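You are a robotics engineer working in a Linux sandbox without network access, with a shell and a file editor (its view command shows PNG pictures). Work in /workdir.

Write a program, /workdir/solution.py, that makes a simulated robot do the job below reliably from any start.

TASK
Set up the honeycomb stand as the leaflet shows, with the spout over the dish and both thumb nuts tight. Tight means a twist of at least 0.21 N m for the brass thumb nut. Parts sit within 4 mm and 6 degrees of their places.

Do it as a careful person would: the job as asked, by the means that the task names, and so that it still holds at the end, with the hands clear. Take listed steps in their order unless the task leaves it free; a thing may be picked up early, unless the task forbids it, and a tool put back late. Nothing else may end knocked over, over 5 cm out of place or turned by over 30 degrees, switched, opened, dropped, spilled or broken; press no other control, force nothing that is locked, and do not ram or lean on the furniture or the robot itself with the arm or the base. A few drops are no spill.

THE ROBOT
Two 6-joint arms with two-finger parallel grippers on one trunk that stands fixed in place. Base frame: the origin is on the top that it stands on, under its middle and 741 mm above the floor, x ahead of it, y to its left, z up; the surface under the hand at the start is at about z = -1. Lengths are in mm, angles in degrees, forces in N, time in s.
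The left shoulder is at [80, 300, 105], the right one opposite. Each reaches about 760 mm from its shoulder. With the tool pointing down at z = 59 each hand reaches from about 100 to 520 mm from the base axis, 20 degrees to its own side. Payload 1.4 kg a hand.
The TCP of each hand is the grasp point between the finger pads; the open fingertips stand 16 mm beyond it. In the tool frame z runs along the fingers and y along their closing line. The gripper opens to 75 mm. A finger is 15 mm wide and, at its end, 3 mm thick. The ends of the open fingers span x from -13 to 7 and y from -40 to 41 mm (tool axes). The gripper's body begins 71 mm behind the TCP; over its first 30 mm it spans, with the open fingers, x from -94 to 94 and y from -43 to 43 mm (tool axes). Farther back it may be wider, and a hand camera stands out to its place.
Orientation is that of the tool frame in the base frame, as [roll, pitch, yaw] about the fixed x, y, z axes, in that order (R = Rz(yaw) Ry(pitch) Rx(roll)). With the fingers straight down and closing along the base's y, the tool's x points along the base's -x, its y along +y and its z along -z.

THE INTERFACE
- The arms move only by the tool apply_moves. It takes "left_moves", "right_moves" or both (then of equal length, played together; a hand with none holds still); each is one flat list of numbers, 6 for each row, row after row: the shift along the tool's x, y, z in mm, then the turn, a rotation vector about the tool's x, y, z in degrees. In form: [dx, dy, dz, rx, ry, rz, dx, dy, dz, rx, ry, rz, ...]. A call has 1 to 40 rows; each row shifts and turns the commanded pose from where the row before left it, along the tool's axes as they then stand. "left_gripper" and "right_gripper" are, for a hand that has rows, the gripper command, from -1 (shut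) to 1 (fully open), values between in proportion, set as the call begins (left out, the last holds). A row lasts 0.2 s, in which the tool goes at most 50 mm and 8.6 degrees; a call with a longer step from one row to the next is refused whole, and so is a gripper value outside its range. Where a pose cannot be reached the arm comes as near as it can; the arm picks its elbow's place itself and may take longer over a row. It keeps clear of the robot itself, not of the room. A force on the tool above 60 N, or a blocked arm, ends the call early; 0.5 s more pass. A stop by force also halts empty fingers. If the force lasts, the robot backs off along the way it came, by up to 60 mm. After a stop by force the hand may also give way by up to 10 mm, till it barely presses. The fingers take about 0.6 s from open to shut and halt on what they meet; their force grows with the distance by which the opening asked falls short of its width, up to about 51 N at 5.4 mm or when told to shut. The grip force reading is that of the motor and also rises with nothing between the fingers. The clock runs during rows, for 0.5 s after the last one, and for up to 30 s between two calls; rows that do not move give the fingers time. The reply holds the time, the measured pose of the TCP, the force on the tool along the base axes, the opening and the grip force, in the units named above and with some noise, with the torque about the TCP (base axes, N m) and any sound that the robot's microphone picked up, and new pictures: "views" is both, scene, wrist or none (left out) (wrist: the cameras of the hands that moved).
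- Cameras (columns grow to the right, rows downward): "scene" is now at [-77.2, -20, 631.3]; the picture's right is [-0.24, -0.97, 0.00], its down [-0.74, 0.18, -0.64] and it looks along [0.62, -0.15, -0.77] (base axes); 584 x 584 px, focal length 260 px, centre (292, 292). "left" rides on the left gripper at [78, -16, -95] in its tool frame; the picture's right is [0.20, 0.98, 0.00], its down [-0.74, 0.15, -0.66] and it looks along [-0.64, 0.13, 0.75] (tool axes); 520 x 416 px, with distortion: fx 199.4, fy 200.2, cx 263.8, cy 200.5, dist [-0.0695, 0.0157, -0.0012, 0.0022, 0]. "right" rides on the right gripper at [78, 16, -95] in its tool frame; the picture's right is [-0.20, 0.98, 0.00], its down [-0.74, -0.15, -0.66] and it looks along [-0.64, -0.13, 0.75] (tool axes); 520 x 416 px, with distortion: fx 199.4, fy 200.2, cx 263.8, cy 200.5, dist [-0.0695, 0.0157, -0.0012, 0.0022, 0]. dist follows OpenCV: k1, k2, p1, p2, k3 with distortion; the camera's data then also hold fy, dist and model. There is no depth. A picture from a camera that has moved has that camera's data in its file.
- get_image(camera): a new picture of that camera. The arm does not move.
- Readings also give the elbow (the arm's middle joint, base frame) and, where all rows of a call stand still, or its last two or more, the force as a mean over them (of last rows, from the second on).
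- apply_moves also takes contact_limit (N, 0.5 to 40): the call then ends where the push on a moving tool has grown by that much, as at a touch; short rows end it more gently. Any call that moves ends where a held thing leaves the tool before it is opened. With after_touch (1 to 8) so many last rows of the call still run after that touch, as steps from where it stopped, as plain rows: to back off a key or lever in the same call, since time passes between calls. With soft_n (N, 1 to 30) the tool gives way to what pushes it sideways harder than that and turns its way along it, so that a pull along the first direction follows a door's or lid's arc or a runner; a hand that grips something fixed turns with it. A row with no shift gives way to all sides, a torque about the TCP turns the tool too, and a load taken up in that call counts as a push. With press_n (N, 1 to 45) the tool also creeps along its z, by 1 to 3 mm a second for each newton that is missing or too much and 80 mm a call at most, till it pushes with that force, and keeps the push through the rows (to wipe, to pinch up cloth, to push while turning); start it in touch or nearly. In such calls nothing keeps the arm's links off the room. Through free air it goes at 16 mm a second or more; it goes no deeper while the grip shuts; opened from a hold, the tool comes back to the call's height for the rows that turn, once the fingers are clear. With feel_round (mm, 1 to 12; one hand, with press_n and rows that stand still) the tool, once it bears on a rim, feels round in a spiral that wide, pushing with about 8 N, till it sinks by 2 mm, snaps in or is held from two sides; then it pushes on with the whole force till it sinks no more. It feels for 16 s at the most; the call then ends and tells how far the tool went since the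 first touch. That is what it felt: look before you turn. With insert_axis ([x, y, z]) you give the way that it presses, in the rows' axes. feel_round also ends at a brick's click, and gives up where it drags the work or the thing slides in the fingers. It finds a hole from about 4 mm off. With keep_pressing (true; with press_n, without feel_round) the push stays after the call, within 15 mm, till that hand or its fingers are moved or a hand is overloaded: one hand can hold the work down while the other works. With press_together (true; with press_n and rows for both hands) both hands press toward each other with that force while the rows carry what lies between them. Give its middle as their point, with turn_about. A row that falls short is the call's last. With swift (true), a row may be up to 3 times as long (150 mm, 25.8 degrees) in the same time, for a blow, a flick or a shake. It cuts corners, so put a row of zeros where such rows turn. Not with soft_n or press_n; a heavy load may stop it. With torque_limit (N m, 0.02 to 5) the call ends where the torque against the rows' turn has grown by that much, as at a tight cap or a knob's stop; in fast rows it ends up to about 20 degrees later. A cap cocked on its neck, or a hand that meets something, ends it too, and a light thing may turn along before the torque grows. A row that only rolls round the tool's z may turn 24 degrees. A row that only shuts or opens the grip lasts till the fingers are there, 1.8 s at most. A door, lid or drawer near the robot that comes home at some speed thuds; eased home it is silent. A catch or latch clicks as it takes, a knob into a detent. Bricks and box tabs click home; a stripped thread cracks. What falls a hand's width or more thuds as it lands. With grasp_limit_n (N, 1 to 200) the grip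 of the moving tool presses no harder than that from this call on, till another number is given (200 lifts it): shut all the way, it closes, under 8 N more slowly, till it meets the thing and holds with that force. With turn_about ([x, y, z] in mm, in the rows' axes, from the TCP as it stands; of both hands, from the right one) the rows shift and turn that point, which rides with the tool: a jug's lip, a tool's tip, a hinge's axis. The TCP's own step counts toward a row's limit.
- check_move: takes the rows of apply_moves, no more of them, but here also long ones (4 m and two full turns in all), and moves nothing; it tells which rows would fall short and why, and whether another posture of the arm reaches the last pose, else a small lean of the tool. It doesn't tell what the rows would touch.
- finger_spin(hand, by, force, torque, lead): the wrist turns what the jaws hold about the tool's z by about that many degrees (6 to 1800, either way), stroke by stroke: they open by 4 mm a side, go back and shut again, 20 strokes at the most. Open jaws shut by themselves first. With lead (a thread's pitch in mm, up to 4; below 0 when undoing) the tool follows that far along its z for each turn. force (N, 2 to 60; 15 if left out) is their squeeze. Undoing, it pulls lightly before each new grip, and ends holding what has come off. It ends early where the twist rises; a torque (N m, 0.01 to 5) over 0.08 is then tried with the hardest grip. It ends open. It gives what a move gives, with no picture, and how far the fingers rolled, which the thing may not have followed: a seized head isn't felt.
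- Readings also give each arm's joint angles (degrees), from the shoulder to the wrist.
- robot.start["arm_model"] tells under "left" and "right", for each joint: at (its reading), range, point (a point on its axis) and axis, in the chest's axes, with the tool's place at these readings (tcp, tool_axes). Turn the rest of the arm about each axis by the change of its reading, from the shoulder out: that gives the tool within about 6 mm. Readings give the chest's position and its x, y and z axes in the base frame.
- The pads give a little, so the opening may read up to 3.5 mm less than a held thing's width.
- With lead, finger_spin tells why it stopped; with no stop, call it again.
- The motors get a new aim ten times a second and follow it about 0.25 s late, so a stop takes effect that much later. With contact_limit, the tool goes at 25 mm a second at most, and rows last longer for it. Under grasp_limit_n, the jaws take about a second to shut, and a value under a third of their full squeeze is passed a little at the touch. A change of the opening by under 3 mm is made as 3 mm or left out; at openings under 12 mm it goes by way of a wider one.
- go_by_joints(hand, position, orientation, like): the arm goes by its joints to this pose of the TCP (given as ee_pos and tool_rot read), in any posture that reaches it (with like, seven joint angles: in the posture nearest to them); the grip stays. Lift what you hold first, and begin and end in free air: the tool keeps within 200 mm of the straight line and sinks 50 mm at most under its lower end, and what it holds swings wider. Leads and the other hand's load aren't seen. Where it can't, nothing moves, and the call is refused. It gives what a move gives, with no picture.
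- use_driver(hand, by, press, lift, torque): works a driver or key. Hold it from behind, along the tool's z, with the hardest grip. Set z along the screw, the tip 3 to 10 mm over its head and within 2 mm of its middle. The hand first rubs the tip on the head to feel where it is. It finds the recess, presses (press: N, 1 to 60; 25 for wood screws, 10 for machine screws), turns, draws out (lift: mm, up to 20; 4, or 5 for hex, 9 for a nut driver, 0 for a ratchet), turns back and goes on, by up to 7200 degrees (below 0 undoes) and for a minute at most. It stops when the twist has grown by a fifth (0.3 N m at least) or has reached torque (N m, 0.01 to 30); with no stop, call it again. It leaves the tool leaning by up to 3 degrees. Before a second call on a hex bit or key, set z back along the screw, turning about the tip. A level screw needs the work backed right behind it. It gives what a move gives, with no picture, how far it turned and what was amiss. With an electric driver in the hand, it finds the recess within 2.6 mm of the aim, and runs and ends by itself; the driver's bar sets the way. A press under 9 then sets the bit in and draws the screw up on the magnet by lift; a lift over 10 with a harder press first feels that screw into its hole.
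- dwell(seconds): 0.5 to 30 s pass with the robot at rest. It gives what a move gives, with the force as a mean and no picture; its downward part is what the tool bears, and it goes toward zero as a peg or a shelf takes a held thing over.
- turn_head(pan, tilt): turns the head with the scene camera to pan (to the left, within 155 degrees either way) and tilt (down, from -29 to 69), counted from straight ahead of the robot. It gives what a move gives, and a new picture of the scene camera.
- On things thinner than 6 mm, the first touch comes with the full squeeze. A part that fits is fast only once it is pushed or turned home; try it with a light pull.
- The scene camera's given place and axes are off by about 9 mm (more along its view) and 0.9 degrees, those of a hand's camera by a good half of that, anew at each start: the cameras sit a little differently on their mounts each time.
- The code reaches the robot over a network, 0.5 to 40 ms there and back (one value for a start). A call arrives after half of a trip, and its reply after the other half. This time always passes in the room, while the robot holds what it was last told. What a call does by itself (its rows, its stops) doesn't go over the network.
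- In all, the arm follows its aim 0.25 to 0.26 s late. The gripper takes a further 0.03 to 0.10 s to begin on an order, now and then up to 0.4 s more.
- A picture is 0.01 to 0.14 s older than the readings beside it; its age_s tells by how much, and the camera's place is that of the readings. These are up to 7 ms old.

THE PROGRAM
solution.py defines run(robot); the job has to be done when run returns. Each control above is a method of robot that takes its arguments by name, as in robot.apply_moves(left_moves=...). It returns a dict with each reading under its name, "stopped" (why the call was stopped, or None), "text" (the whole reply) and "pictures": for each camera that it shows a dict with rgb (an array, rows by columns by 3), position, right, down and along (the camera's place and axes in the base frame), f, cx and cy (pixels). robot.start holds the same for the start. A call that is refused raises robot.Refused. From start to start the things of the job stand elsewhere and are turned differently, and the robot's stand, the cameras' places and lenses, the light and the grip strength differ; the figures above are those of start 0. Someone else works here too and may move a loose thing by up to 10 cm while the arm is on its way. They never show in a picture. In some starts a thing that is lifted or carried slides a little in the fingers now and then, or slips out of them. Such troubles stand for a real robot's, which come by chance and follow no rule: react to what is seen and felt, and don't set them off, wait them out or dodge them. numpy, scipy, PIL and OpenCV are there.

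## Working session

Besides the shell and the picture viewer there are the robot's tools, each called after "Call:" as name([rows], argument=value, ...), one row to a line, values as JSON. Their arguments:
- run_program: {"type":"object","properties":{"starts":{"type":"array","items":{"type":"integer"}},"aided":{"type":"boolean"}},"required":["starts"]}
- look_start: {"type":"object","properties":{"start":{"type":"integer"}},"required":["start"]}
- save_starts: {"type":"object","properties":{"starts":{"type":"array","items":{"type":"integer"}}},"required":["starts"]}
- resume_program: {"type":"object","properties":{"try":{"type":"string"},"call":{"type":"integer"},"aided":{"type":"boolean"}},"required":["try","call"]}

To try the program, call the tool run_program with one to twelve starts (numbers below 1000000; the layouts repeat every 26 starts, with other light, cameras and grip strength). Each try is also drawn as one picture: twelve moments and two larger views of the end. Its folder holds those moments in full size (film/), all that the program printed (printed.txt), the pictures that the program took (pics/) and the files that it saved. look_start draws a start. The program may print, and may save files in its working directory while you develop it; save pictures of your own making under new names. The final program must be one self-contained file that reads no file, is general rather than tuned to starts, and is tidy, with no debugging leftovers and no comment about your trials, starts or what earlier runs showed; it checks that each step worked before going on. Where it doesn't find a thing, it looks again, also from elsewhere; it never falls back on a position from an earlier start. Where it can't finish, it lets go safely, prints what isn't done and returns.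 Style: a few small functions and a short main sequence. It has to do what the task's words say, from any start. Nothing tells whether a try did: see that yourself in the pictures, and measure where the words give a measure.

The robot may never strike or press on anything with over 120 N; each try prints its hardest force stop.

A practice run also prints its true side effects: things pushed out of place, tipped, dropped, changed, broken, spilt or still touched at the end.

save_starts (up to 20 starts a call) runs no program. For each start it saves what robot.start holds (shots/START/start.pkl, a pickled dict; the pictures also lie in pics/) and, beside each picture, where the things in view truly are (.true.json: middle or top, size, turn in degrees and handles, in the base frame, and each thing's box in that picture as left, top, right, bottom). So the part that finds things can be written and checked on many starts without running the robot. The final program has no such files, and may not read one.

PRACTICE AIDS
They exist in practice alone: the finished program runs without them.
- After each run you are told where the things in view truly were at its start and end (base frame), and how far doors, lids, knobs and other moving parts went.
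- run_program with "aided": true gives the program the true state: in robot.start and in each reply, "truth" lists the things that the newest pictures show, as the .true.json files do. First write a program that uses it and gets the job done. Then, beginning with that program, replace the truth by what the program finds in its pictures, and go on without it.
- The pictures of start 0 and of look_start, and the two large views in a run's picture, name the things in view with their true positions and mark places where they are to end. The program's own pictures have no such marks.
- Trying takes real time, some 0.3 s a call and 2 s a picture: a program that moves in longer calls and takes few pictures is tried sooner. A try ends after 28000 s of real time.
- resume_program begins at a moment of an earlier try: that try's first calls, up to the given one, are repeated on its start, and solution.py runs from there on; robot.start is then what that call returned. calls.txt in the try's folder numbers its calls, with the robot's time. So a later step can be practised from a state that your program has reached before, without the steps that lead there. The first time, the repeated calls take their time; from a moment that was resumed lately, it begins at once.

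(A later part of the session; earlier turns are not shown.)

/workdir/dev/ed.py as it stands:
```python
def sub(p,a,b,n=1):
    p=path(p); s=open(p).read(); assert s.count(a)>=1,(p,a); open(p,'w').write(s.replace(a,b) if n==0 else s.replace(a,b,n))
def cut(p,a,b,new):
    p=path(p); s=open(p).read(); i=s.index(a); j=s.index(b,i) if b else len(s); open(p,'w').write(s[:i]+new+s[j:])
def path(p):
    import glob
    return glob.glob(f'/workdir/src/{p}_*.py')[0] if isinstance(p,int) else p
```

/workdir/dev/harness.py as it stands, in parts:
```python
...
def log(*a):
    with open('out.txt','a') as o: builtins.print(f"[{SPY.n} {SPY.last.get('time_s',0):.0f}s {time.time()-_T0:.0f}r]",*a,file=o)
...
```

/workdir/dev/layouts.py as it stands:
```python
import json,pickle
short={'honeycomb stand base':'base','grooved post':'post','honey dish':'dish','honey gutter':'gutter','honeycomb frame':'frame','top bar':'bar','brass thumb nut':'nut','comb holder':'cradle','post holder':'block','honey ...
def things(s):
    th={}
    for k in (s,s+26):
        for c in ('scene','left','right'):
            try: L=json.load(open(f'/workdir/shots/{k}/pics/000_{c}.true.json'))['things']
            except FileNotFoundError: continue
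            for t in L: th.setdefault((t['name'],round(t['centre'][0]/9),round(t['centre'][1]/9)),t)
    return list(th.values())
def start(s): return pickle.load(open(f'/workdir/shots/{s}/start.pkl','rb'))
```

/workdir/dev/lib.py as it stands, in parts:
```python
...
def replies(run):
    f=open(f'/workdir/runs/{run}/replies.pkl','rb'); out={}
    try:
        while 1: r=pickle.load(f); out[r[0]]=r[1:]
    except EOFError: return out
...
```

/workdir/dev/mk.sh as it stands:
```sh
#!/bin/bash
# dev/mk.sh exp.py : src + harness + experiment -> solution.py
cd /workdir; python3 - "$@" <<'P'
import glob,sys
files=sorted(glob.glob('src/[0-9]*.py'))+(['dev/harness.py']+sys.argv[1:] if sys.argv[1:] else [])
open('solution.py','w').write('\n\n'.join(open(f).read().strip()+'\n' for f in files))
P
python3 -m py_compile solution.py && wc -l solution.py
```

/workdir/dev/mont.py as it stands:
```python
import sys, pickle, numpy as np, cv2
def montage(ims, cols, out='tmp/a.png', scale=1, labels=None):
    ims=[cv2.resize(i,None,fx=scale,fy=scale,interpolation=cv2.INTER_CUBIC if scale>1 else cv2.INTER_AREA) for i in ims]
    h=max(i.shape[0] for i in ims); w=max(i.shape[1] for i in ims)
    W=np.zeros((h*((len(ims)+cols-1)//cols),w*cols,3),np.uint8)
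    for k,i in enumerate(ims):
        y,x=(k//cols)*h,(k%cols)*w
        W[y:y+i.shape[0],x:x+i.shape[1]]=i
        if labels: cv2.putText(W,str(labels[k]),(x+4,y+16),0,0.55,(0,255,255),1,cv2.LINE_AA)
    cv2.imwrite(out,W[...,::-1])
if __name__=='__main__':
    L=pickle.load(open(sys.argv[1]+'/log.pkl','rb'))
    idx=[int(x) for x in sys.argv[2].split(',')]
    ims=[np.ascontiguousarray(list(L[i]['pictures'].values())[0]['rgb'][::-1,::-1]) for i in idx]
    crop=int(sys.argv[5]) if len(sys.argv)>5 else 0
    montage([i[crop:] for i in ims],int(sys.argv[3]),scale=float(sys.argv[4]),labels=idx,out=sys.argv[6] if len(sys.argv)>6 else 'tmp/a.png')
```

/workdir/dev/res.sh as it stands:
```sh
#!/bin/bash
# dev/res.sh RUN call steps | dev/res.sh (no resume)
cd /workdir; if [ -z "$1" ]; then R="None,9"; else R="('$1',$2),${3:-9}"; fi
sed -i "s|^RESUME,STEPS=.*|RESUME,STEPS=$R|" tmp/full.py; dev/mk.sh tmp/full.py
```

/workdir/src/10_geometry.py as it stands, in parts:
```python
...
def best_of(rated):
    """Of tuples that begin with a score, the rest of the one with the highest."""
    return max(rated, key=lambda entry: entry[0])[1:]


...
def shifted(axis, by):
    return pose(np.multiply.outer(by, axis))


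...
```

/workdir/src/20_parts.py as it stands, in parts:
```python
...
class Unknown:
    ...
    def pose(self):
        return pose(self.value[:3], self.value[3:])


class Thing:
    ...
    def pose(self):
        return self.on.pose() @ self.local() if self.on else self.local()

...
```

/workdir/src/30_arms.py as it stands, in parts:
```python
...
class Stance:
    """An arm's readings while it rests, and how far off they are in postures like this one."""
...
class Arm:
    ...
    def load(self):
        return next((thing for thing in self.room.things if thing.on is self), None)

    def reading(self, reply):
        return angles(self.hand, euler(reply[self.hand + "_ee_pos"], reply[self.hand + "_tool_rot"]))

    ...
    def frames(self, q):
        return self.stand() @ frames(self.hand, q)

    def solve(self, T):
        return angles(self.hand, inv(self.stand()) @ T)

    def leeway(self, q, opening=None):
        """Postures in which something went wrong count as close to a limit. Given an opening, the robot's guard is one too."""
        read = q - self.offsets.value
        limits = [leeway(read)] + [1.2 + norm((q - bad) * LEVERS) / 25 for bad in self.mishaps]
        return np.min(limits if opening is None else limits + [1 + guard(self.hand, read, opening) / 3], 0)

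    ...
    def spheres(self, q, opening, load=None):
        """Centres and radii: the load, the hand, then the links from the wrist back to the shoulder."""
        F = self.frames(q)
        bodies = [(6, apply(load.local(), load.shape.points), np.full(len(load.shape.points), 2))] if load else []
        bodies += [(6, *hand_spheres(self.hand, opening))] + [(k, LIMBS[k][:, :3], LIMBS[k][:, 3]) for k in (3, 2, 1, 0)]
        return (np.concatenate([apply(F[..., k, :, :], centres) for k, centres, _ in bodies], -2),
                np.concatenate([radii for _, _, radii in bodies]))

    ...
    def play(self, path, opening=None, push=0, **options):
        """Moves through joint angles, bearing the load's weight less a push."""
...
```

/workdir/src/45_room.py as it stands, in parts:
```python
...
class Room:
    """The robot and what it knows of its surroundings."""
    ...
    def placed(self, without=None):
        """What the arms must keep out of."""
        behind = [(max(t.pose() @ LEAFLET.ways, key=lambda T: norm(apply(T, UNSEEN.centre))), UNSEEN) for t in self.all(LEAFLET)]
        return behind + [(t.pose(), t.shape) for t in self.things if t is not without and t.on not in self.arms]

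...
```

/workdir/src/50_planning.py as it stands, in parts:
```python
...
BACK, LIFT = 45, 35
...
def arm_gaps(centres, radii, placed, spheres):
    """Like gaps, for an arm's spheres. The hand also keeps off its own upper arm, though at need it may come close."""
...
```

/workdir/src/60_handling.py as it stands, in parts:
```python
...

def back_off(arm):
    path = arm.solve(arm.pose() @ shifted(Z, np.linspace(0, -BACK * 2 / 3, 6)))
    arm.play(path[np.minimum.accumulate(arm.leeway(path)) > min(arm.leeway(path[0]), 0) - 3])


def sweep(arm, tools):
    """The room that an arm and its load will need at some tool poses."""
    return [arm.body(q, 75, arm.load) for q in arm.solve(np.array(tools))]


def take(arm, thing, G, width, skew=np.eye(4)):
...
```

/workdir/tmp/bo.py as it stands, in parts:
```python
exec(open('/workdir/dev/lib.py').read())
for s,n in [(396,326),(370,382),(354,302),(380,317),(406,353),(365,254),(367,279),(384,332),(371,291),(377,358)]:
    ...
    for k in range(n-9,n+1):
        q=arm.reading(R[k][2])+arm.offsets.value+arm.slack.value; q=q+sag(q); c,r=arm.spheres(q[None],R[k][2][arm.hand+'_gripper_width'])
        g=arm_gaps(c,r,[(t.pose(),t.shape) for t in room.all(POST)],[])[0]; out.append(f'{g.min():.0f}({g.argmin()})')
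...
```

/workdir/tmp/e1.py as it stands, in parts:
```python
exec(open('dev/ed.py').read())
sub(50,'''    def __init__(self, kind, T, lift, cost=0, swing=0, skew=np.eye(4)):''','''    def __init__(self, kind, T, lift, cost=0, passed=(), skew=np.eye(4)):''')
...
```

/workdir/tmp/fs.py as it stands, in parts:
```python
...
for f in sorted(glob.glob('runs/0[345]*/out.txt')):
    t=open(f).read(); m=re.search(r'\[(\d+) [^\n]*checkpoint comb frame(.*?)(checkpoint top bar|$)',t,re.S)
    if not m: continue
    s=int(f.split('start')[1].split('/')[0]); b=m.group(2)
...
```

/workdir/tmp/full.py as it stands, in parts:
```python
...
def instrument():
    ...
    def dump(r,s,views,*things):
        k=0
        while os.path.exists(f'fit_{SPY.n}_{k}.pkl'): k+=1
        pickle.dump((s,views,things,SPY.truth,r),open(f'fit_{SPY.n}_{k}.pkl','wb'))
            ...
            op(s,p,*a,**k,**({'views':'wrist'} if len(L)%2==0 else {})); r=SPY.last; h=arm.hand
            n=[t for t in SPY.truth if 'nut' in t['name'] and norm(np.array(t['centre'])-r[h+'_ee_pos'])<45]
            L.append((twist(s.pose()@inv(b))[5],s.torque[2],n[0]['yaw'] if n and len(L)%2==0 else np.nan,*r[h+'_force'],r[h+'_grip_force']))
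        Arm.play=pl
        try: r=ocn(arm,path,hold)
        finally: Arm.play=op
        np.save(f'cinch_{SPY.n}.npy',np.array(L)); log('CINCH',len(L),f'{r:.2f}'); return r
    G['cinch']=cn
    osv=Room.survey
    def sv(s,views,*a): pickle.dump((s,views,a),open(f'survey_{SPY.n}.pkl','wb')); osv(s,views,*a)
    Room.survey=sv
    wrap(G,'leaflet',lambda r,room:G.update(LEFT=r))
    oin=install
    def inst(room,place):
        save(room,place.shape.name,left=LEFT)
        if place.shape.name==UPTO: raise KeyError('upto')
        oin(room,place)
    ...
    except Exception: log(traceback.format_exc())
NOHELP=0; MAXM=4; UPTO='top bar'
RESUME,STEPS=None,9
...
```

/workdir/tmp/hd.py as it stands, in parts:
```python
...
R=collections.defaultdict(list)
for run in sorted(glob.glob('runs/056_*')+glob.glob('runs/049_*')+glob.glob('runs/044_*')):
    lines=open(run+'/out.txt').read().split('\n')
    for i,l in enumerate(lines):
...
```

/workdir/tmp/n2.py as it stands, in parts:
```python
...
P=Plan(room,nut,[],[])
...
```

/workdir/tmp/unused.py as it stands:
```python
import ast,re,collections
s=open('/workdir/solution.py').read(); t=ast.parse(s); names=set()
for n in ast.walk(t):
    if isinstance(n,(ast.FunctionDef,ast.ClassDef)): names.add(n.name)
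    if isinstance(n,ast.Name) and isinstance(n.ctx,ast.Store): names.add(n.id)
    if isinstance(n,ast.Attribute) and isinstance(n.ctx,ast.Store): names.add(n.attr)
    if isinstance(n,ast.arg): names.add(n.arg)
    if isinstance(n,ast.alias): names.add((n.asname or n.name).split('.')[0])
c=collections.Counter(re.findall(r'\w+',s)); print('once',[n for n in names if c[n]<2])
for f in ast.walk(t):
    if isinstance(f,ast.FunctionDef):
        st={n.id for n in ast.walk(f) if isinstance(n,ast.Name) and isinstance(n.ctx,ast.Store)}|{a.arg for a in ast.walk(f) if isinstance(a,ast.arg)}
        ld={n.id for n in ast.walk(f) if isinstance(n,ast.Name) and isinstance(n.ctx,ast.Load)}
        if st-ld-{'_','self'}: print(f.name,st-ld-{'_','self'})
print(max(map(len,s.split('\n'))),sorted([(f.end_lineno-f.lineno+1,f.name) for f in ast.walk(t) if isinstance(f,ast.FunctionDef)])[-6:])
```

View /workdir/tmp/v.png

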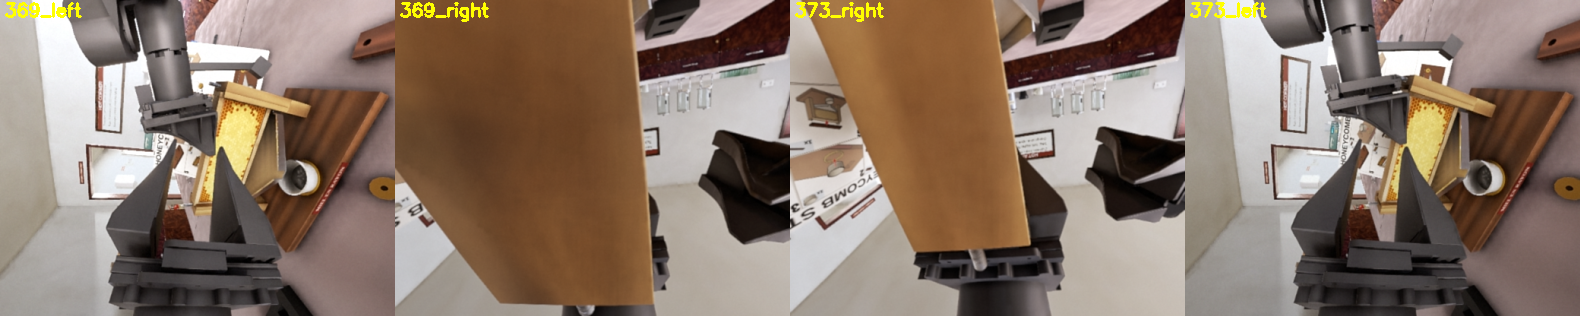

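```bash
cd /workdir && python - <<'E'
exec(open('dev/ed.py').read())
cut(60,'def back_off(arm):','\n\ndef sweep(','''def back_off(arm):
    """Draws the fingers back, and up too if the hand would else brush against something."""
    shares, ways = np.linspace(0, 1, 6), []
    for rise in (0, 12, 24):
        path = arm.solve(shifted(Z, rise * shares) @ arm.pose() @ shifted(Z, -BACK * 2 / 3 * shares))
        path = path[np.minimum.accumulate(arm.leeway(path)) > min(arm.leeway(path[0]), 0) - 3]
        gap = np.minimum(arm_gaps(*arm.spheres(path, arm.opening), arm.room.placed(), []), 6)
        ways.append(((gap - gap[0]).min() + 2 * len(path) - rise / 6, path))
    arm.play(*best_of(ways))
''')
E
cat > tmp/bo2.py <<'E'
exec(open('/workdir/dev/lib.py').read())
import re,collections
C=collections.Counter()
for run in sorted(glob.glob('runs/058_*')+glob.glob('runs/056_*')):
    R=replies(run[5:]); txt=open(run+'/out.txt').read(); cks=[(int(a),b) for a,b in re.findall(r'\[(\d+) [^\n]*checkpoint (.*)',txt)]
    for n in map(int,re.findall(r'\[(\d+) [^\n]*\]  IN ',txt)):
        nx=[c for c in cks if n<c[0]<n+12]; name=[c for c in cks if c[0]<=n][-1][1]
        if not nx: continue
        room=pickle.load(open(f'{run}/ck_{nx[0][0]}.pkl','rb'))['room']
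        arm=[a for a in room.arms if a.hand+'_moves' in R[n+2][1]][0]
        arm.stance=Stance(arm,arm.reading(R[n+2][2])); arm.opening=R[n+2][2][arm.hand+'_gripper_width']; P=[]
        arm.play=lambda p:P.append(p); back_off(arm); p=P[0]
        rise=(arm.frames(p[-1])[6]-arm.pose()@shifted(Z,-6*(len(p)-1)))[2,3]*5/max(len(p)-1,1)
        g=arm_gaps(*arm.spheres(p,arm.opening),room.placed(),[]).min(1); C[name,round(rise)]+=1
        if rise>1 or len(p)<6: print(run[14:],name,round(rise),len(p),g.round(0))
print(C)
E
python tmp/bo2.py
```

```text
339 comb frame 12 6 [ 2.  2.  5.  7. 11. 15.]
341 comb frame 12 6 [ 2.  2.  4.  6.  9. 13.]
342 gutter 12 6 [ 2.  4.  6.  6.  9. 12.]
344 comb frame 12 6 [ 3.  5.  7.  9. 12. 14.]
347 gutter 12 6 [ 3.  5.  5.  6.  9. 14.]
365 comb frame 12 6 [ 4.  4.  4.  5.  7. 10.]
370 comb frame 12 6 [ 5.  5.  4.  4.  7. 11.]
396 comb frame 24 6 [ 6.  6.  6.  9. 14. 20.]
Counter({('post', 0): 44, ('dish', 0): 22, ('gutter', 0): 19, ('comb frame', 0): 15, ('top bar', 0): 11, ('comb frame', 12): 5, ('gutter', 12): 2, ('comb frame', 24): 1})
```

```bash
cd /workdir && cp -r src bak/src_16 && dev/mk.sh && python tmp/unused.py; cp solution.py bak/final_16.py; grep -n -i -E "pickle|open\(|truth|debug|log\(\"" solution.py | head
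```

```text
1885 solution.py
once []
141 [(24, 'bring'), (26, 'candidates'), (29, 'overheads'), (30, 'chain'), (34, 'tighten'), (42, 'route')]
```

Call:
run_program(starts=[416,417,419,422,423,424,425,426,432,436,438,439])

```text
start 416: the program ran to its end; ended at 1968 s after 786 calls; force stops 0; side effects: none; picture: runs/059_start416/film.png
truly, at the start (base frame, mm): honeycomb stand base middle [355.0, -46.0, 16.0], turned -95.0 degrees; grooved post middle [194.0, -52.0, 103.0], turned 42.0 degrees; grooved post middle [498.0, 86.0, 103.0], turned 177.0 degrees; honey dish middle [206.0, -301.0, 16.0], turned 80.0 degrees; honey gutter middle [231.0, -492.0, 10.0], turned -60.0 degrees; honeycomb frame middle [435.0, 262.0, 55.0], turned -93.0 degrees; top bar middle [492.0, -390.0, 5.0], turned 136.0 degrees; brass thumb nut middle [502.0, -17.0, 7.0], turned 103.0 degrees; brass thumb nut middle [113.0, -100.0, 7.0], turned -180.0 degrees; comb holder middle [435.0, 262.0, 10.0], turned -93.0 degrees; post holder middle [272.0, 238.0, 13.0], turned -85.0 degrees; honeycomb stand leaflet middle [641.0, -6.0, 131.0], turned -84.0 degrees
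truly, at the end (base frame, mm): honeycomb stand base middle [355.0, -46.0, 16.0], turned -95.0 degrees; grooved post middle [375.0, -158.0, 112.0], turned 85.0 degrees; grooved post middle [394.0, 60.0, 112.0], turned -96.0 degrees; honey dish middle [314.0, -43.0, 43.0], turned 84.0 degrees; honey gutter middle [363.0, -47.0, 84.0], turned -95.0 degrees; honeycomb frame middle [385.0, -49.0, 145.0], turned 85.0 degrees; top bar middle [384.0, -48.0, 203.0], turned -95.0 degrees; brass thumb nut middle [374.0, -162.0, 217.0], turned 26.0 degrees; brass thumb nut middle [394.0, 64.0, 217.0], turned -99.0 degrees
post: it slid in the fingers
post: it slid in the fingers
gutter: stopped in row 8 (right hand): the held thing left the tool; the commanded pose is now the measured one
thumb nut: tight at 0.42 N m
thumb nut: tight at 0.44 N m

start 417: the program ran to its end; ended at 1679 s after 689 calls; force stops 0; side effects: none; picture: runs/059_start417/film.png
truly, at the start (base frame, mm): honeycomb stand base middle [355.0, -239.0, 12.0], turned -85.0 degrees; grooved post middle [121.0, 6.0, 100.0], turned -154.0 degrees; grooved post middle [190.0, -175.0, 100.0], turned -99.0 degrees; honey dish middle [261.0, -511.0, 13.0], turned -178.0 degrees; honey gutter middle [506.0, -560.0, 6.0], turned -84.0 degrees; honeycomb frame middle [414.0, 82.0, 51.0], turned -74.0 degrees; top bar middle [387.0, -534.0, 1.0], turned -74.0 degrees; brass thumb nut middle [482.0, -178.0, 3.0], turned 24.0 degrees; brass thumb nut middle [189.0, -621.0, 3.0], turned 109.0 degrees; comb holder middle [414.0, 82.0, 6.0], turned -74.0 degrees; honeycomb stand leaflet middle [648.0, -292.0, 128.0], turned -83.0 degrees; post holder middle [282.0, 34.0, 9.0], turned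 -84.0 degrees
truly, at the end (base frame, mm): honeycomb stand base middle [355.0, -239.0, 12.0], turned -85.0 degrees; grooved post middle [374.0, -128.0, 109.0], turned -86.0 degrees; grooved post middle [393.0, -346.0, 109.0], turned 95.0 degrees; honey dish middle [314.0, -243.0, 40.0], turned 54.0 degrees; honey gutter middle [363.0, -239.0, 81.0], turned -85.0 degrees; honeycomb frame middle [383.0, -237.0, 142.0], turned -85.0 degrees; top bar middle [383.0, -237.0, 200.0], turned 96.0 degrees; brass thumb nut middle [393.0, -349.0, 214.0], turned -108.0 degrees; brass thumb nut middle [374.0, -124.0, 214.0], turned 114.0 degrees
thumb nut: tight at 0.42 N m
thumb nut: tight at 0.43 N m

start 419: the program ran to its end; ended at 1755 s after 714 calls; force stops 0; side effects: none; picture: runs/059_start419/film.png
truly, at the start (base frame, mm): honeycomb stand base middle [307.0, -211.0, 13.0], turned -100.0 degrees; grooved post middle [151.0, 37.0, 100.0], turned 2.0 degrees; grooved post middle [119.0, -25.0, 100.0], turned 2.0 degrees; honey dish middle [222.0, -515.0, 13.0], turned 128.0 degrees; honey gutter middle [440.0, -524.0, 7.0], turned -104.0 degrees; honeycomb frame middle [412.0, 122.0, 52.0], turned -101.0 degrees; top bar middle [317.0, -606.0, 2.0], turned -96.0 degrees; brass thumb nut middle [166.0, -93.0, 4.0], turned 161.0 degrees; brass thumb nut middle [300.0, -419.0, 4.0], turned 140.0 degrees; comb holder middle [412.0, 122.0, 7.0], turned -101.0 degrees; post holder middle [291.0, 96.0, 10.0], turned -90.0 degrees; honeycomb stand leaflet middle [628.0, -156.0, 128.0], turned -89.0 degrees
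truly, at the end (base frame, mm): honeycomb stand base middle [307.0, -211.0, 13.0], turned -100.0 degrees; grooved post middle [355.0, -108.0, 109.0], turned -100.0 degrees; grooved post middle [316.0, -325.0, 109.0], turned 79.0 degrees; honey dish middle [266.0, -204.0, 40.0], turned 25.0 degrees; honey gutter middle [315.0, -212.0, 81.0], turned -100.0 degrees; honeycomb frame middle [335.0, -217.0, 142.0], turned -100.0 degrees; top bar middle [336.0, -215.0, 200.0], turned 80.0 degrees; brass thumb nut middle [356.0, -104.0, 214.0], turned 64.0 degrees; brass thumb nut middle [316.0, -329.0, 214.0], turned 89.0 degrees
thumb nut: tight at 0.40 N m
thumb nut: tight at 0.43 N m

start 422: the program ran to its end; ended at 2020 s after 810 calls; force stops 0; side effects: none; picture: runs/059_start422/film.png
truly, at the start (base frame, mm): honeycomb stand base middle [367.0, 262.0, 8.0], turned -97.0 degrees; grooved post middle [369.0, 529.0, 95.0], turned 44.0 degrees; grooved post middle [281.0, 662.0, 95.0], turned -79.0 degrees; honey dish middle [207.0, -104.0, 8.0], turned -93.0 degrees; honey gutter middle [500.0, -158.0, 2.0], turned 103.0 degrees; honeycomb frame middle [498.0, 550.0, 47.0], turned -91.0 degrees; top bar middle [199.0, 47.0, -3.0], turned -180.0 degrees; brass thumb nut middle [233.0, 239.0, -1.0], turned -115.0 degrees; brass thumb nut middle [360.0, -231.0, -1.0], turned 132.0 degrees; honeycomb stand leaflet middle [642.0, 196.0, 123.0], turned -91.0 degrees; comb holder middle [498.0, 550.0, 2.0], turned -91.0 degrees; post holder middle [254.0, 571.0, 5.0], turned -91.0 degrees
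truly, at the end (base frame, mm): honeycomb stand base middle [367.0, 262.0, 8.0], turned -97.0 degrees; grooved post middle [382.0, 149.0, 104.0], turned 83.0 degrees; grooved post middle [409.0, 367.0, 104.0], turned -98.0 degrees; honey dish middle [326.0, 268.0, 35.0], turned 138.0 degrees; honey gutter middle [376.0, 260.0, 77.0], turned -97.0 degrees; honeycomb frame middle [395.0, 258.0, 138.0], turned -97.0 degrees; top bar middle [396.0, 258.0, 196.0], turned -96.0 degrees; brass thumb nut middle [382.0, 145.0, 210.0], turned 148.0 degrees; brass thumb nut middle [410.0, 371.0, 210.0], turned 169.0 degrees; post holder middle [254.0, 571.0, 5.0], turned -91.0 degrees; comb holder middle [497.0, 550.0, 2.0], turned -91.0 degrees
post: no free path
comb frame: stopped in row 6 (left hand): the held thing left the tool; the commanded pose is now the measured one
thumb nut: tight at 0.42 N m
thumb nut: tight at 0.40 N m

start 423: the program ran to its end; ended at 1668 s after 709 calls; force stops 0; side effects: none; picture: runs/059_start423/film.png
truly, at the start (base frame, mm): honeycomb stand base middle [320.0, 96.0, 8.0], turned -96.0 degrees; grooved post middle [381.0, 329.0, 96.0], turned 29.0 degrees; grooved post middle [176.0, 181.0, 96.0], turned 136.0 degrees; honey dish middle [232.0, -162.0, 8.0], turned 71.0 degrees; honey gutter middle [491.0, -327.0, 2.0], turned -85.0 degrees; honeycomb frame middle [471.0, 409.0, 47.0], turned -97.0 degrees; top bar middle [328.0, -202.0, -3.0], turned 72.0 degrees; brass thumb nut middle [483.0, 83.0, -1.0], turned 39.0 degrees; brass thumb nut middle [446.0, -174.0, -1.0], turned -166.0 degrees; post holder middle [317.0, 373.0, 5.0], turned 85.0 degrees; comb holder middle [471.0, 409.0, 2.0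], turned -97.0 degrees; honeycomb stand leaflet middle [632.0, 60.0, 124.0], turned -94.0 degrees
truly, at the end (base frame, mm): honeycomb stand base middle [320.0, 96.0, 8.0], turned -96.0 degrees; grooved post middle [360.0, 202.0, 105.0], turned -96.0 degrees; grooved post middle [339.0, -16.0, 105.0], turned 84.0 degrees; honey dish middle [280.0, 101.0, 35.0], turned -115.0 degrees; honey gutter middle [329.0, 96.0, 77.0], turned -95.0 degrees; honeycomb frame middle [348.0, 93.0, 138.0], turned 84.0 degrees; top bar middle [348.0, 93.0, 196.0], turned 85.0 degrees; brass thumb nut middle [338.0, -19.0, 210.0], turned -58.0 degrees; brass thumb nut middle [360.0, 206.0, 210.0], turned 74.0 degrees; post holder middle [317.0, 373.0, 5.0], turned 85.0 degrees
thumb nut: tight at 0.43 N m
thumb nut: tight at 0.40 N m

start 424: the program ran to its end; ended at 319 s after 100 calls; force stops 0; side effects: hc post0 is still touched; picture: runs/059_start424/film.png
truly, at the start (base frame, mm): honeycomb stand base middle [294.0, 35.0, 8.0], turned 10.0 degrees; grooved post middle [193.0, 445.0, 95.0], turned 124.0 degrees; grooved post middle [469.0, 311.0, 95.0], turned -169.0 degrees; honey dish middle [212.0, -231.0, 8.0], turned 88.0 degrees; honey gutter middle [425.0, -267.0, 2.0], turned -95.0 degrees; honeycomb frame middle [355.0, 269.0, 47.0], turned -75.0 degrees; top bar middle [317.0, -207.0, -3.0], turned -81.0 degrees; brass thumb nut middle [170.0, -144.0, -1.0], turned -77.0 degrees; brass thumb nut middle [527.0, -344.0, -1.0], turned 111.0 degrees; comb holder middle [355.0, 269.0, 2.0], turned -75.0 degrees; post holder middle [224.0, 317.0, 5.0], turned -85.0 degrees; honeycomb stand leaflet middle [584.0, 38.0, 124.0],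 turned -86.0 degrees
truly, at the end (base frame, mm): honeycomb stand base middle [294.0, 35.0, 8.0], turned 10.0 degrees; grooved post middle [191.0, 446.0, 129.0], turned 124.0 degrees; grooved post middle [469.0, 311.0, 95.0], turned -169.0 degrees; honey dish middle [301.0, -5.0, 35.0], turned 56.0 degrees; honey gutter middle [425.0, -267.0, 2.0], turned -95.0 degrees; honeycomb frame middle [355.0, 269.0, 47.0], turned -75.0 degrees; top bar middle [317.0, -207.0, -3.0], turned -81.0 degrees; brass thumb nut middle [170.0, -144.0, -1.0], turned -77.0 degrees; brass thumb nut middle [527.0, -344.0, -1.0], turned 111.0 degrees; post holder middle [224.0, 317.0, 5.0], turned -85.0 degrees; comb holder middle [355.0, 269.0, 2.0], turned -75.0 degrees
post: no free path
post: no free path
post: no free path
post: no free path
post: no free path
post: no free path
post: no free path
post: no free path
post: no free path
post: no free path
post: no free path
post: no free path
post: no free path
post: no free path
Not done (too many mishaps): post, post, gutter, comb frame, top bar, thumb nut, thumb nut

start 425: the program ran to its end; ended at 1738 s after 716 calls; force stops 0; side effects: none; picture: runs/059_start425/film.png
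truly, at the start (base frame, mm): honeycomb stand base middle [368.0, 36.0, 17.0], turned -97.0 degrees; grooved post middle [182.0, 78.0, 104.0], turned 56.0 degrees; grooved post middle [408.0, 451.0, 104.0], turned -83.0 degrees; honey dish middle [142.0, -21.0, 17.0], turned 176.0 degrees; honey gutter middle [462.0, -250.0, 11.0], turned 86.0 degrees; honeycomb frame middle [513.0, 302.0, 56.0], turned -96.0 degrees; top bar middle [185.0, -251.0, 6.0], turned 98.0 degrees; brass thumb nut middle [377.0, -198.0, 8.0], turned 130.0 degrees; brass thumb nut middle [232.0, 134.0, 8.0], turned -122.0 degrees; post holder middle [353.0, 330.0, 14.0], turned 83.0 degrees; comb holder middle [513.0, 302.0, 11.0], turned -96.0 degrees; honeycomb stand leaflet middle [659.0, 1.0, 132.0], turned -97.0 degrees
truly, at the end (base frame, mm): honeycomb stand base middle [368.0, 36.0, 17.0], turned -97.0 degrees; grooved post middle [384.0, -76.0, 113.0], turned 83.0 degrees; grooved post middle [410.0, 141.0, 113.0], turned -97.0 degrees; honey dish middle [328.0, 40.0, 44.0], turned 110.0 degrees; honey gutter middle [376.0, 35.0, 85.0], turned -96.0 degrees; honeycomb frame middle [398.0, 32.0, 146.0], turned 83.0 degrees; top bar middle [397.0, 33.0, 204.0], turned -96.0 degrees; brass thumb nut middle [384.0, -80.0, 218.0], turned 46.0 degrees; brass thumb nut middle [411.0, 145.0, 218.0], turned 153.0 degrees
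thumb nut: tight at 0.40 N m
thumb nut: tight at 0.44 N m

start 426: the program ran to its end; ended at 1743 s after 711 calls; force stops 0; side effects: none; picture: runs/059_start426/film.png
truly, at the start (base frame, mm): honeycomb stand base middle [257.0, 110.0, 12.0], turned 5.0 degrees; grooved post middle [273.0, 520.0, 99.0], turned -52.0 degrees; grooved post middle [448.0, 180.0, 99.0], turned 23.0 degrees; honey dish middle [220.0, -210.0, 12.0], turned -170.0 degrees; honey gutter middle [557.0, -210.0, 6.0], turned -152.0 degrees; honeycomb frame middle [435.0, 373.0, 51.0], turned -75.0 degrees; top bar middle [372.0, -229.0, 1.0], turned -87.0 degrees; brass thumb nut middle [372.0, -49.0, 3.0], turned -8.0 degrees; brass thumb nut middle [238.0, -49.0, 3.0], turned 161.0 degrees; comb holder middle [435.0, 373.0, 6.0], turned -75.0 degrees; post holder middle [266.0, 395.0, 35.0], turned -85.0 degrees; honeycomb stand leaflet middle [641.0, 115.0, 127.0], turned -83.0 degrees
truly, at the end (base frame, mm): honeycomb stand base middle [257.0, 110.0, 12.0], turned 5.0 degrees; grooved post middle [146.0, 130.0, 108.0], turned 4.0 degrees; grooved post middle [364.0, 148.0, 108.0], turned -175.0 degrees; honey dish middle [262.0, 68.0, 39.0], turned 39.0 degrees; honey gutter middle [256.0, 119.0, 80.0], turned 5.0 degrees; honeycomb frame middle [255.0, 140.0, 141.0], turned 5.0 degrees; top bar middle [255.0, 139.0, 200.0], turned -175.0 degrees; brass thumb nut middle [368.0, 148.0, 214.0], turned -51.0 degrees; brass thumb nut middle [142.0, 130.0, 214.0], turned 88.0 degrees; post holder middle [266.0, 395.0, 35.0], turned -85.0 degrees
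thumb nut: tight at 0.42 N m
thumb nut: tight at 0.43 N m

start 432: the program ran to its end; ended at 1905 s after 771 calls; force stops 0; side effects: none; picture: runs/059_start432/film.png
truly, at the start (base frame, mm): honeycomb stand base middle [395.0, 205.0, 17.0], turned -78.0 degrees; grooved post middle [558.0, 480.0, 104.0], turned -162.0 degrees; grooved post middle [234.0, 187.0, 104.0], turned 89.0 degrees; honey dish middle [273.0, -111.0, 17.0], turned 87.0 degrees; honey gutter middle [485.0, -233.0, 11.0], turned -112.0 degrees; honeycomb frame middle [459.0, 510.0, 56.0], turned -90.0 degrees; top bar middle [357.0, -119.0, 6.0], turned -96.0 degrees; brass thumb nut middle [131.0, 52.0, 8.0], turned -69.0 degrees; brass thumb nut middle [244.0, -11.0, 8.0], turned -55.0 degrees; post holder middle [307.0, 495.0, 14.0], turned -92.0 degrees; comb holder middle [459.0, 510.0, 11.0], turned -90.0 degrees; honeycomb stand leaflet middle [632.0, 189.0, 132.0], turned -93.0 degrees
truly, at the end (base frame, mm): honeycomb stand base middle [395.0, 205.0, 17.0], turned -78.0 degrees; grooved post middle [401.0, 318.0, 113.0], turned -79.0 degrees; grooved post middle [446.0, 104.0, 113.0], turned 101.0 degrees; honey dish middle [356.0, 197.0, 44.0], turned 126.0 degrees; honey gutter middle [403.0, 206.0, 85.0], turned -78.0 degrees; honeycomb frame middle [424.0, 211.0, 146.0], turned 102.0 degrees; top bar middle [423.0, 211.0, 204.0], turned -78.0 degrees; brass thumb nut middle [400.0, 322.0, 218.0], turned -63.0 degrees; brass thumb nut middle [447.0, 100.0, 218.0], turned -88.0 degrees; post holder middle [307.0, 495.0, 14.0], turned -92.0 degrees; comb holder middle [459.0, 510.0, 11.0], turned -90.0 degrees
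dish: the dish is not where it was
post: no free path
thumb nut: tight at 0.40 N m
thumb nut: tight at 0.39 N m

start 436: the program ran to its end; ended at 1662 s after 711 calls; force stops 0; side effects: none; picture: runs/059_start436/film.png
truly, at the start (base frame, mm): honeycomb stand base middle [401.0, 99.0, 15.0], turned -92.0 degrees; grooved post middle [152.0, 125.0, 103.0], turned -9.0 degrees; grooved post middle [171.0, -34.0, 103.0], turned 48.0 degrees; honey dish middle [258.0, -177.0, 15.0], turned 172.0 degrees; honey gutter middle [508.0, -251.0, 9.0], turned 167.0 degrees; honeycomb frame middle [438.0, 439.0, 54.0], turned -93.0 degrees; top bar middle [356.0, -203.0, 4.0], turned -90.0 degrees; brass thumb nut middle [370.0, -408.0, 6.0], turned -148.0 degrees; brass thumb nut middle [168.0, 38.0, 6.0], turned -94.0 degrees; post holder middle [295.0, 390.0, 12.0], turned 91.0 degrees; comb holder middle [438.0, 439.0, 9.0], turned -93.0 degrees; honeycomb stand leaflet middle [644.0, 106.0, 131.0], turned -89.0 degrees
truly, at the end (base frame, mm): honeycomb stand base middle [401.0, 99.0, 15.0], turned -92.0 degrees; grooved post middle [434.0, 208.0, 112.0], turned -93.0 degrees; grooved post middle [427.0, -12.0, 112.0], turned 88.0 degrees; honey dish middle [360.0, 102.0, 42.0], turned 85.0 degrees; honey gutter middle [409.0, 98.0, 84.0], turned -92.0 degrees; honeycomb frame middle [431.0, 97.0, 145.0], turned 88.0 degrees; top bar middle [430.0, 97.0, 203.0], turned -91.0 degrees; brass thumb nut middle [434.0, 212.0, 217.0], turned 146.0 degrees; brass thumb nut middle [426.0, -16.0, 217.0], turned 121.0 degrees; post holder middle [295.0, 390.0, 12.0], turned 91.0 degrees; comb holder middle [438.0, 439.0, 9.0],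 turned -93.0 degrees
thumb nut: tight at 0.42 N m
thumb nut: tight at 0.43 N m

start 438: the program ran to its end; ended at 1793 s after 768 calls; force stops 0; side effects: none; picture: runs/059_start438/film.png
truly, at the start (base frame, mm): honeycomb stand base middle [388.0, 107.0, 11.0], turned -102.0 degrees; grooved post middle [425.0, 591.0, 99.0], turned 129.0 degrees; grooved post middle [536.0, 212.0, 99.0], turned 63.0 degrees; honey dish middle [258.0, -275.0, 11.0], turned -114.0 degrees; honey gutter middle [458.0, -225.0, 5.0], turned -124.0 degrees; honeycomb frame middle [533.0, 428.0, 50.0], turned -96.0 degrees; top bar middle [152.0, 83.0, 0.0], turned -86.0 degrees; brass thumb nut middle [520.0, 22.0, 2.0], turned -169.0 degrees; brass thumb nut middle [223.0, -101.0, 2.0], turned 51.0 degrees; post holder middle [358.0, 442.0, 8.0], turned 85.0 degrees; comb holder middle [533.0, 428.0, 5.0], turned -96.0 degrees; honeycomb stand leaflet middle [675.0, 124.0, 127.0], turned -95.0 degrees
truly, at the end (base frame, mm): honeycomb stand base middle [389.0, 107.0, 11.0], turned -101.0 degrees; grooved post middle [438.0, 209.0, 108.0], turned -101.0 degrees; grooved post middle [395.0, -6.0, 108.0], turned 78.0 degrees; honey dish middle [348.0, 116.0, 38.0], turned -103.0 degrees; honey gutter middle [396.0, 105.0, 80.0], turned -101.0 degrees; honeycomb frame middle [417.0, 102.0, 141.0], turned -101.0 degrees; top bar middle [416.0, 102.0, 199.0], turned -101.0 degrees; brass thumb nut middle [439.0, 212.0, 213.0], turned 30.0 degrees; brass thumb nut middle [394.0, -10.0, 213.0], turned -56.0 degrees; post holder middle [358.0, 442.0, 8.0], turned 85.0 degrees
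thumb nut: tight at 0.47 N m
thumb nut: tight at 0.39 N m

start 439: the program ran to its end; ended at 1980 s after 805 calls; force stops 0; side effects: none; picture: runs/059_start439/film.png
truly, at the start (base frame, mm): honeycomb stand base middle [309.0, 10.0, 13.0], turned 25.0 degrees; grooved post middle [172.0, 198.0, 100.0], turned -141.0 degrees; grooved post middle [368.0, 389.0, 100.0], turned 31.0 degrees; honey dish middle [143.0, -432.0, 13.0], turned -131.0 degrees; honey gutter middle [483.0, -338.0, 7.0], turned -174.0 degrees; honeycomb frame middle [474.0, 306.0, 52.0], turned -88.0 degrees; top bar middle [315.0, -339.0, 2.0], turned -85.0 degrees; brass thumb nut middle [275.0, -173.0, 4.0], turned -25.0 degrees; brass thumb nut middle [185.0, -243.0, 4.0], turned 50.0 degrees; comb holder middle [474.0, 306.0, 7.0], turned -88.0 degrees; post holder middle [313.0, 272.0, 10.0], turned -92.0 degrees; honeycomb stand leaflet middle [638.0, 22.0, 128.0], turned -91.0 degrees
truly, at the end (base frame, mm): honeycomb stand base middle [309.0, 10.0, 13.0], turned 25.0 degrees; grooved post middle [396.0, 83.0, 109.0], turned -156.0 degrees; grooved post middle [197.0, -10.0, 109.0], turned 24.0 degrees; honey dish middle [327.0, -27.0, 40.0], turned 170.0 degrees; honey gutter middle [305.0, 18.0, 82.0], turned 25.0 degrees; honeycomb frame middle [296.0, 37.0, 143.0], turned 25.0 degrees; top bar middle [297.0, 37.0, 201.0], turned 26.0 degrees; brass thumb nut middle [193.0, -11.0, 215.0], turned -101.0 degrees; brass thumb nut middle [400.0, 85.0, 215.0], turned 34.0 degrees
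gutter: the gutter is not where it was
gutter: it slid in the fingers
thumb nut: tight at 0.45 N m
thumb nut: tight at 0.42 N m
```

```bash
cd /workdir && python - <<'E'
exec(open('dev/ed.py').read())
sub('tmp/full.py',"NOHELP=0; MAXM=4; UPTO='top bar'","NOHELP=0; MAXM=0; UPTO='gutter'")
sub('tmp/full.py',"    osv=Room.survey","""    ort=route
    def rt(arm,goal,opening):
        try: return ort(arm,goal,opening)
        except NoWay:
            pickle.dump((arm,goal,opening),open(f'route_{SPY.n}.pkl','wb')); log(' NOROUTE',arm.hand); raise
    G['route']=rt
    osv=Room.survey""")
E
dev/res.sh; tail -12 runs/059_start424/calls.txt | tr '\n' ';'
```

```text
2031 solution.py
89 293.4 s apply_moves;90 294.1 s apply_moves;91 303.3 s apply_moves;92 310.9 s apply_moves;93 311.6 s apply_moves;94 312.6 s apply_moves;95 313.5 s apply_moves;96 314.4 s apply_moves;97 315.9 s apply_moves;98 317.6 s apply_moves;99 318.3 s apply_moves;100 319.0 s apply_moves;
```

View /workdir/runs/059_start424/film.png

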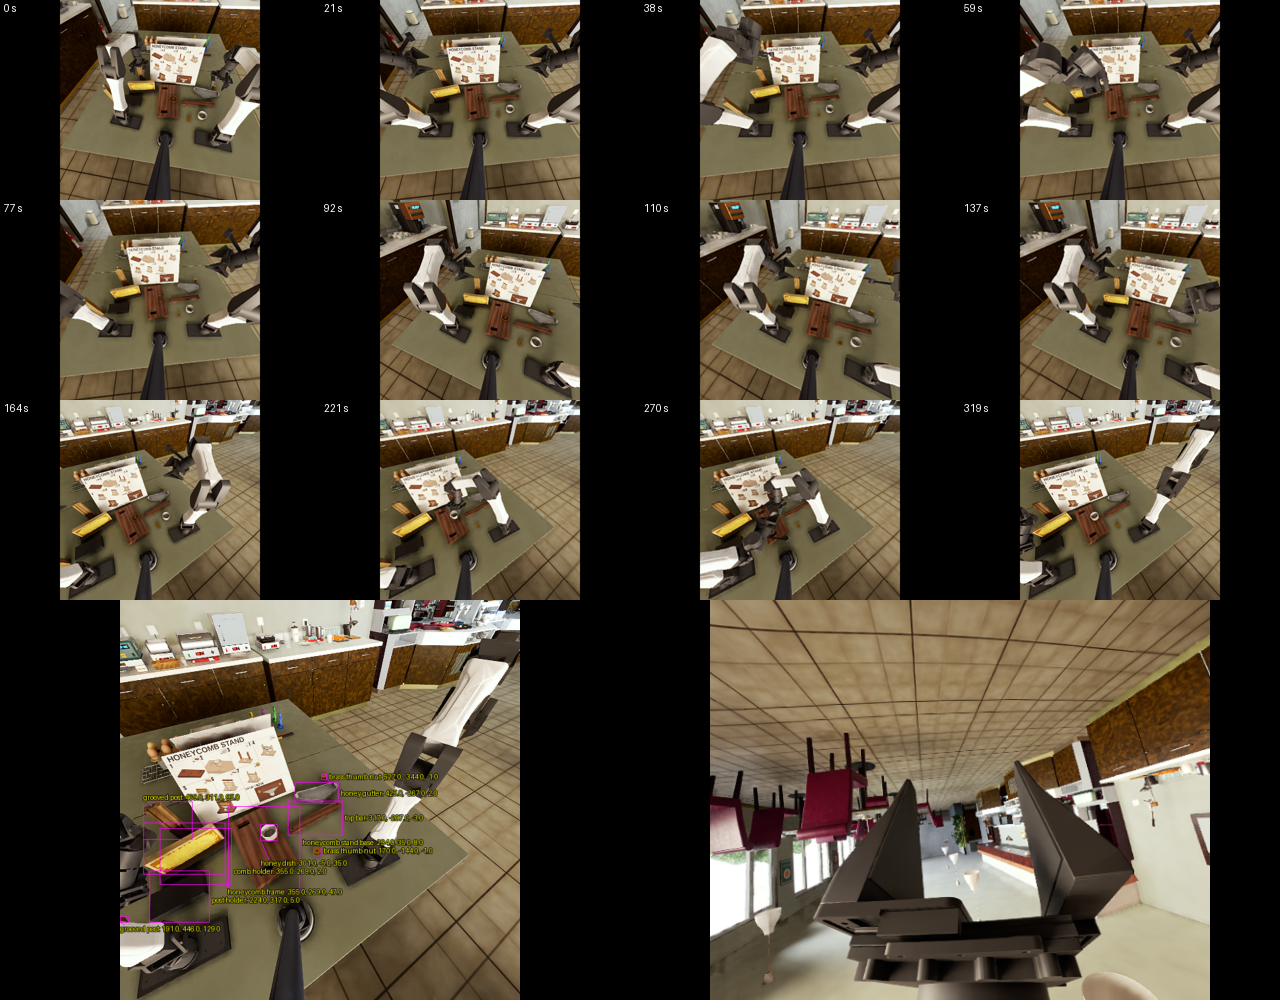

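Call:
run_program(starts=[424,422,432], aided=true)

```text
start 424: the program ran to its end; ended at 425 s after 144 calls; force stops 0; side effects: none; picture: runs/060_start424/film.png
truly, at the start (base frame, mm): honeycomb stand base middle [294.0, 35.0, 8.0], turned 10.0 degrees; grooved post middle [193.0, 445.0, 95.0], turned 124.0 degrees; grooved post middle [469.0, 311.0, 95.0], turned -169.0 degrees; honey dish middle [212.0, -231.0, 8.0], turned 88.0 degrees; honey gutter middle [425.0, -267.0, 2.0], turned -95.0 degrees; honeycomb frame middle [355.0, 269.0, 47.0], turned -75.0 degrees; top bar middle [317.0, -207.0, -3.0], turned -81.0 degrees; brass thumb nut middle [170.0, -144.0, -1.0], turned -77.0 degrees; brass thumb nut middle [527.0, -344.0, -1.0], turned 111.0 degrees; comb holder middle [355.0, 269.0, 2.0], turned -75.0 degrees; post holder middle [224.0, 317.0, 5.0], turned -85.0 degrees; honeycomb stand leaflet middle [584.0, 38.0, 124.0], turned -86.0 degrees
truly, at the end (base frame, mm): honeycomb stand base middle [294.0, 35.0, 8.0], turned 10.0 degrees; grooved post middle [397.0, 83.0, 104.0], turned -170.0 degrees; grooved post middle [472.0, 334.0, 2.0], turned -56.0 degrees; honey dish middle [301.0, -6.0, 35.0], turned 53.0 degrees; honey gutter middle [425.0, -267.0, 2.0], turned -95.0 degrees; honeycomb frame middle [355.0, 269.0, 47.0], turned -75.0 degrees; top bar middle [317.0, -207.0, -3.0], turned -81.0 degrees; brass thumb nut middle [170.0, -144.0, -1.0], turned -77.0 degrees; brass thumb nut middle [527.0, -344.0, -1.0], turned 111.0 degrees; post holder middle [224.0, 317.0, 5.0], turned -85.0 degrees; comb holder middle [355.0, 269.0, 2.0], turned -75.0 degrees

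start 422: the program ran to its end; ended at 435 s after 143 calls; force stops 0; side effects: hc post0 is still touched; picture: runs/060_start422/film.png
truly, at the start (base frame, mm): honeycomb stand base middle [367.0, 262.0, 8.0], turned -97.0 degrees; grooved post middle [369.0, 529.0, 95.0], turned 44.0 degrees; grooved post middle [281.0, 662.0, 95.0], turned -79.0 degrees; honey dish middle [207.0, -104.0, 8.0], turned -93.0 degrees; honey gutter middle [500.0, -158.0, 2.0], turned 103.0 degrees; honeycomb frame middle [498.0, 550.0, 47.0], turned -91.0 degrees; top bar middle [199.0, 47.0, -3.0], turned -180.0 degrees; brass thumb nut middle [233.0, 239.0, -1.0], turned -115.0 degrees; brass thumb nut middle [360.0, -231.0, -1.0], turned 132.0 degrees; honeycomb stand leaflet middle [642.0, 196.0, 123.0], turned -91.0 degrees; comb holder middle [498.0, 550.0, 2.0], turned -91.0 degrees; post holder middle [254.0, 571.0, 5.0], turned -91.0 degrees
truly, at the end (base frame, mm): honeycomb stand base middle [367.0, 262.0, 8.0], turned -97.0 degrees; grooved post middle [377.0, 109.0, 96.0], turned 81.0 degrees; grooved post middle [281.0, 662.0, 95.0], turned -79.0 degrees; honey dish middle [326.0, 267.0, 35.0], turned 139.0 degrees; honey gutter middle [500.0, -158.0, 2.0], turned 103.0 degrees; honeycomb frame middle [498.0, 550.0, 47.0], turned -91.0 degrees; top bar middle [129.0, 62.0, -3.0], turned 179.0 degrees; brass thumb nut middle [233.0, 239.0, -1.0], turned -115.0 degrees; honeycomb stand leaflet middle [642.0, 196.0, 123.0], turned -91.0 degrees

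start 432: the program ran to its end; ended at 213 s after 59 calls; force stops 0; side effects: none; picture: runs/060_start432/film.png
truly, at the start (base frame, mm): honeycomb stand base middle [395.0, 205.0, 17.0], turned -78.0 degrees; grooved post middle [558.0, 480.0, 104.0], turned -162.0 degrees; grooved post middle [234.0, 187.0, 104.0], turned 89.0 degrees; honey dish middle [273.0, -111.0, 17.0], turned 87.0 degrees; honey gutter middle [485.0, -233.0, 11.0], turned -112.0 degrees; honeycomb frame middle [459.0, 510.0, 56.0], turned -90.0 degrees; top bar middle [357.0, -119.0, 6.0], turned -96.0 degrees; brass thumb nut middle [131.0, 52.0, 8.0], turned -69.0 degrees; brass thumb nut middle [244.0, -11.0, 8.0], turned -55.0 degrees; post holder middle [307.0, 495.0, 14.0], turned -92.0 degrees; comb holder middle [459.0, 510.0, 11.0], turned -90.0 degrees; honeycomb stand leaflet middle [632.0, 189.0, 132.0], turned -93.0 degrees
truly, at the end (base frame, mm): honeycomb stand base middle [395.0, 205.0, 17.0], turned -78.0 degrees; grooved post middle [558.0, 480.0, 104.0], turned -162.0 degrees; grooved post middle [234.0, 187.0, 104.0], turned 89.0 degrees; honey dish middle [222.0, -60.0, 17.0], turned 87.0 degrees; honey gutter middle [485.0, -233.0, 11.0], turned -112.0 degrees; honeycomb frame middle [459.0, 510.0, 56.0], turned -90.0 degrees; top bar middle [357.0, -119.0, 6.0], turned -96.0 degrees; brass thumb nut middle [131.0, 52.0, 8.0], turned -69.0 degrees; brass thumb nut middle [244.0, -11.0, 8.0], turned -55.0 degrees
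```

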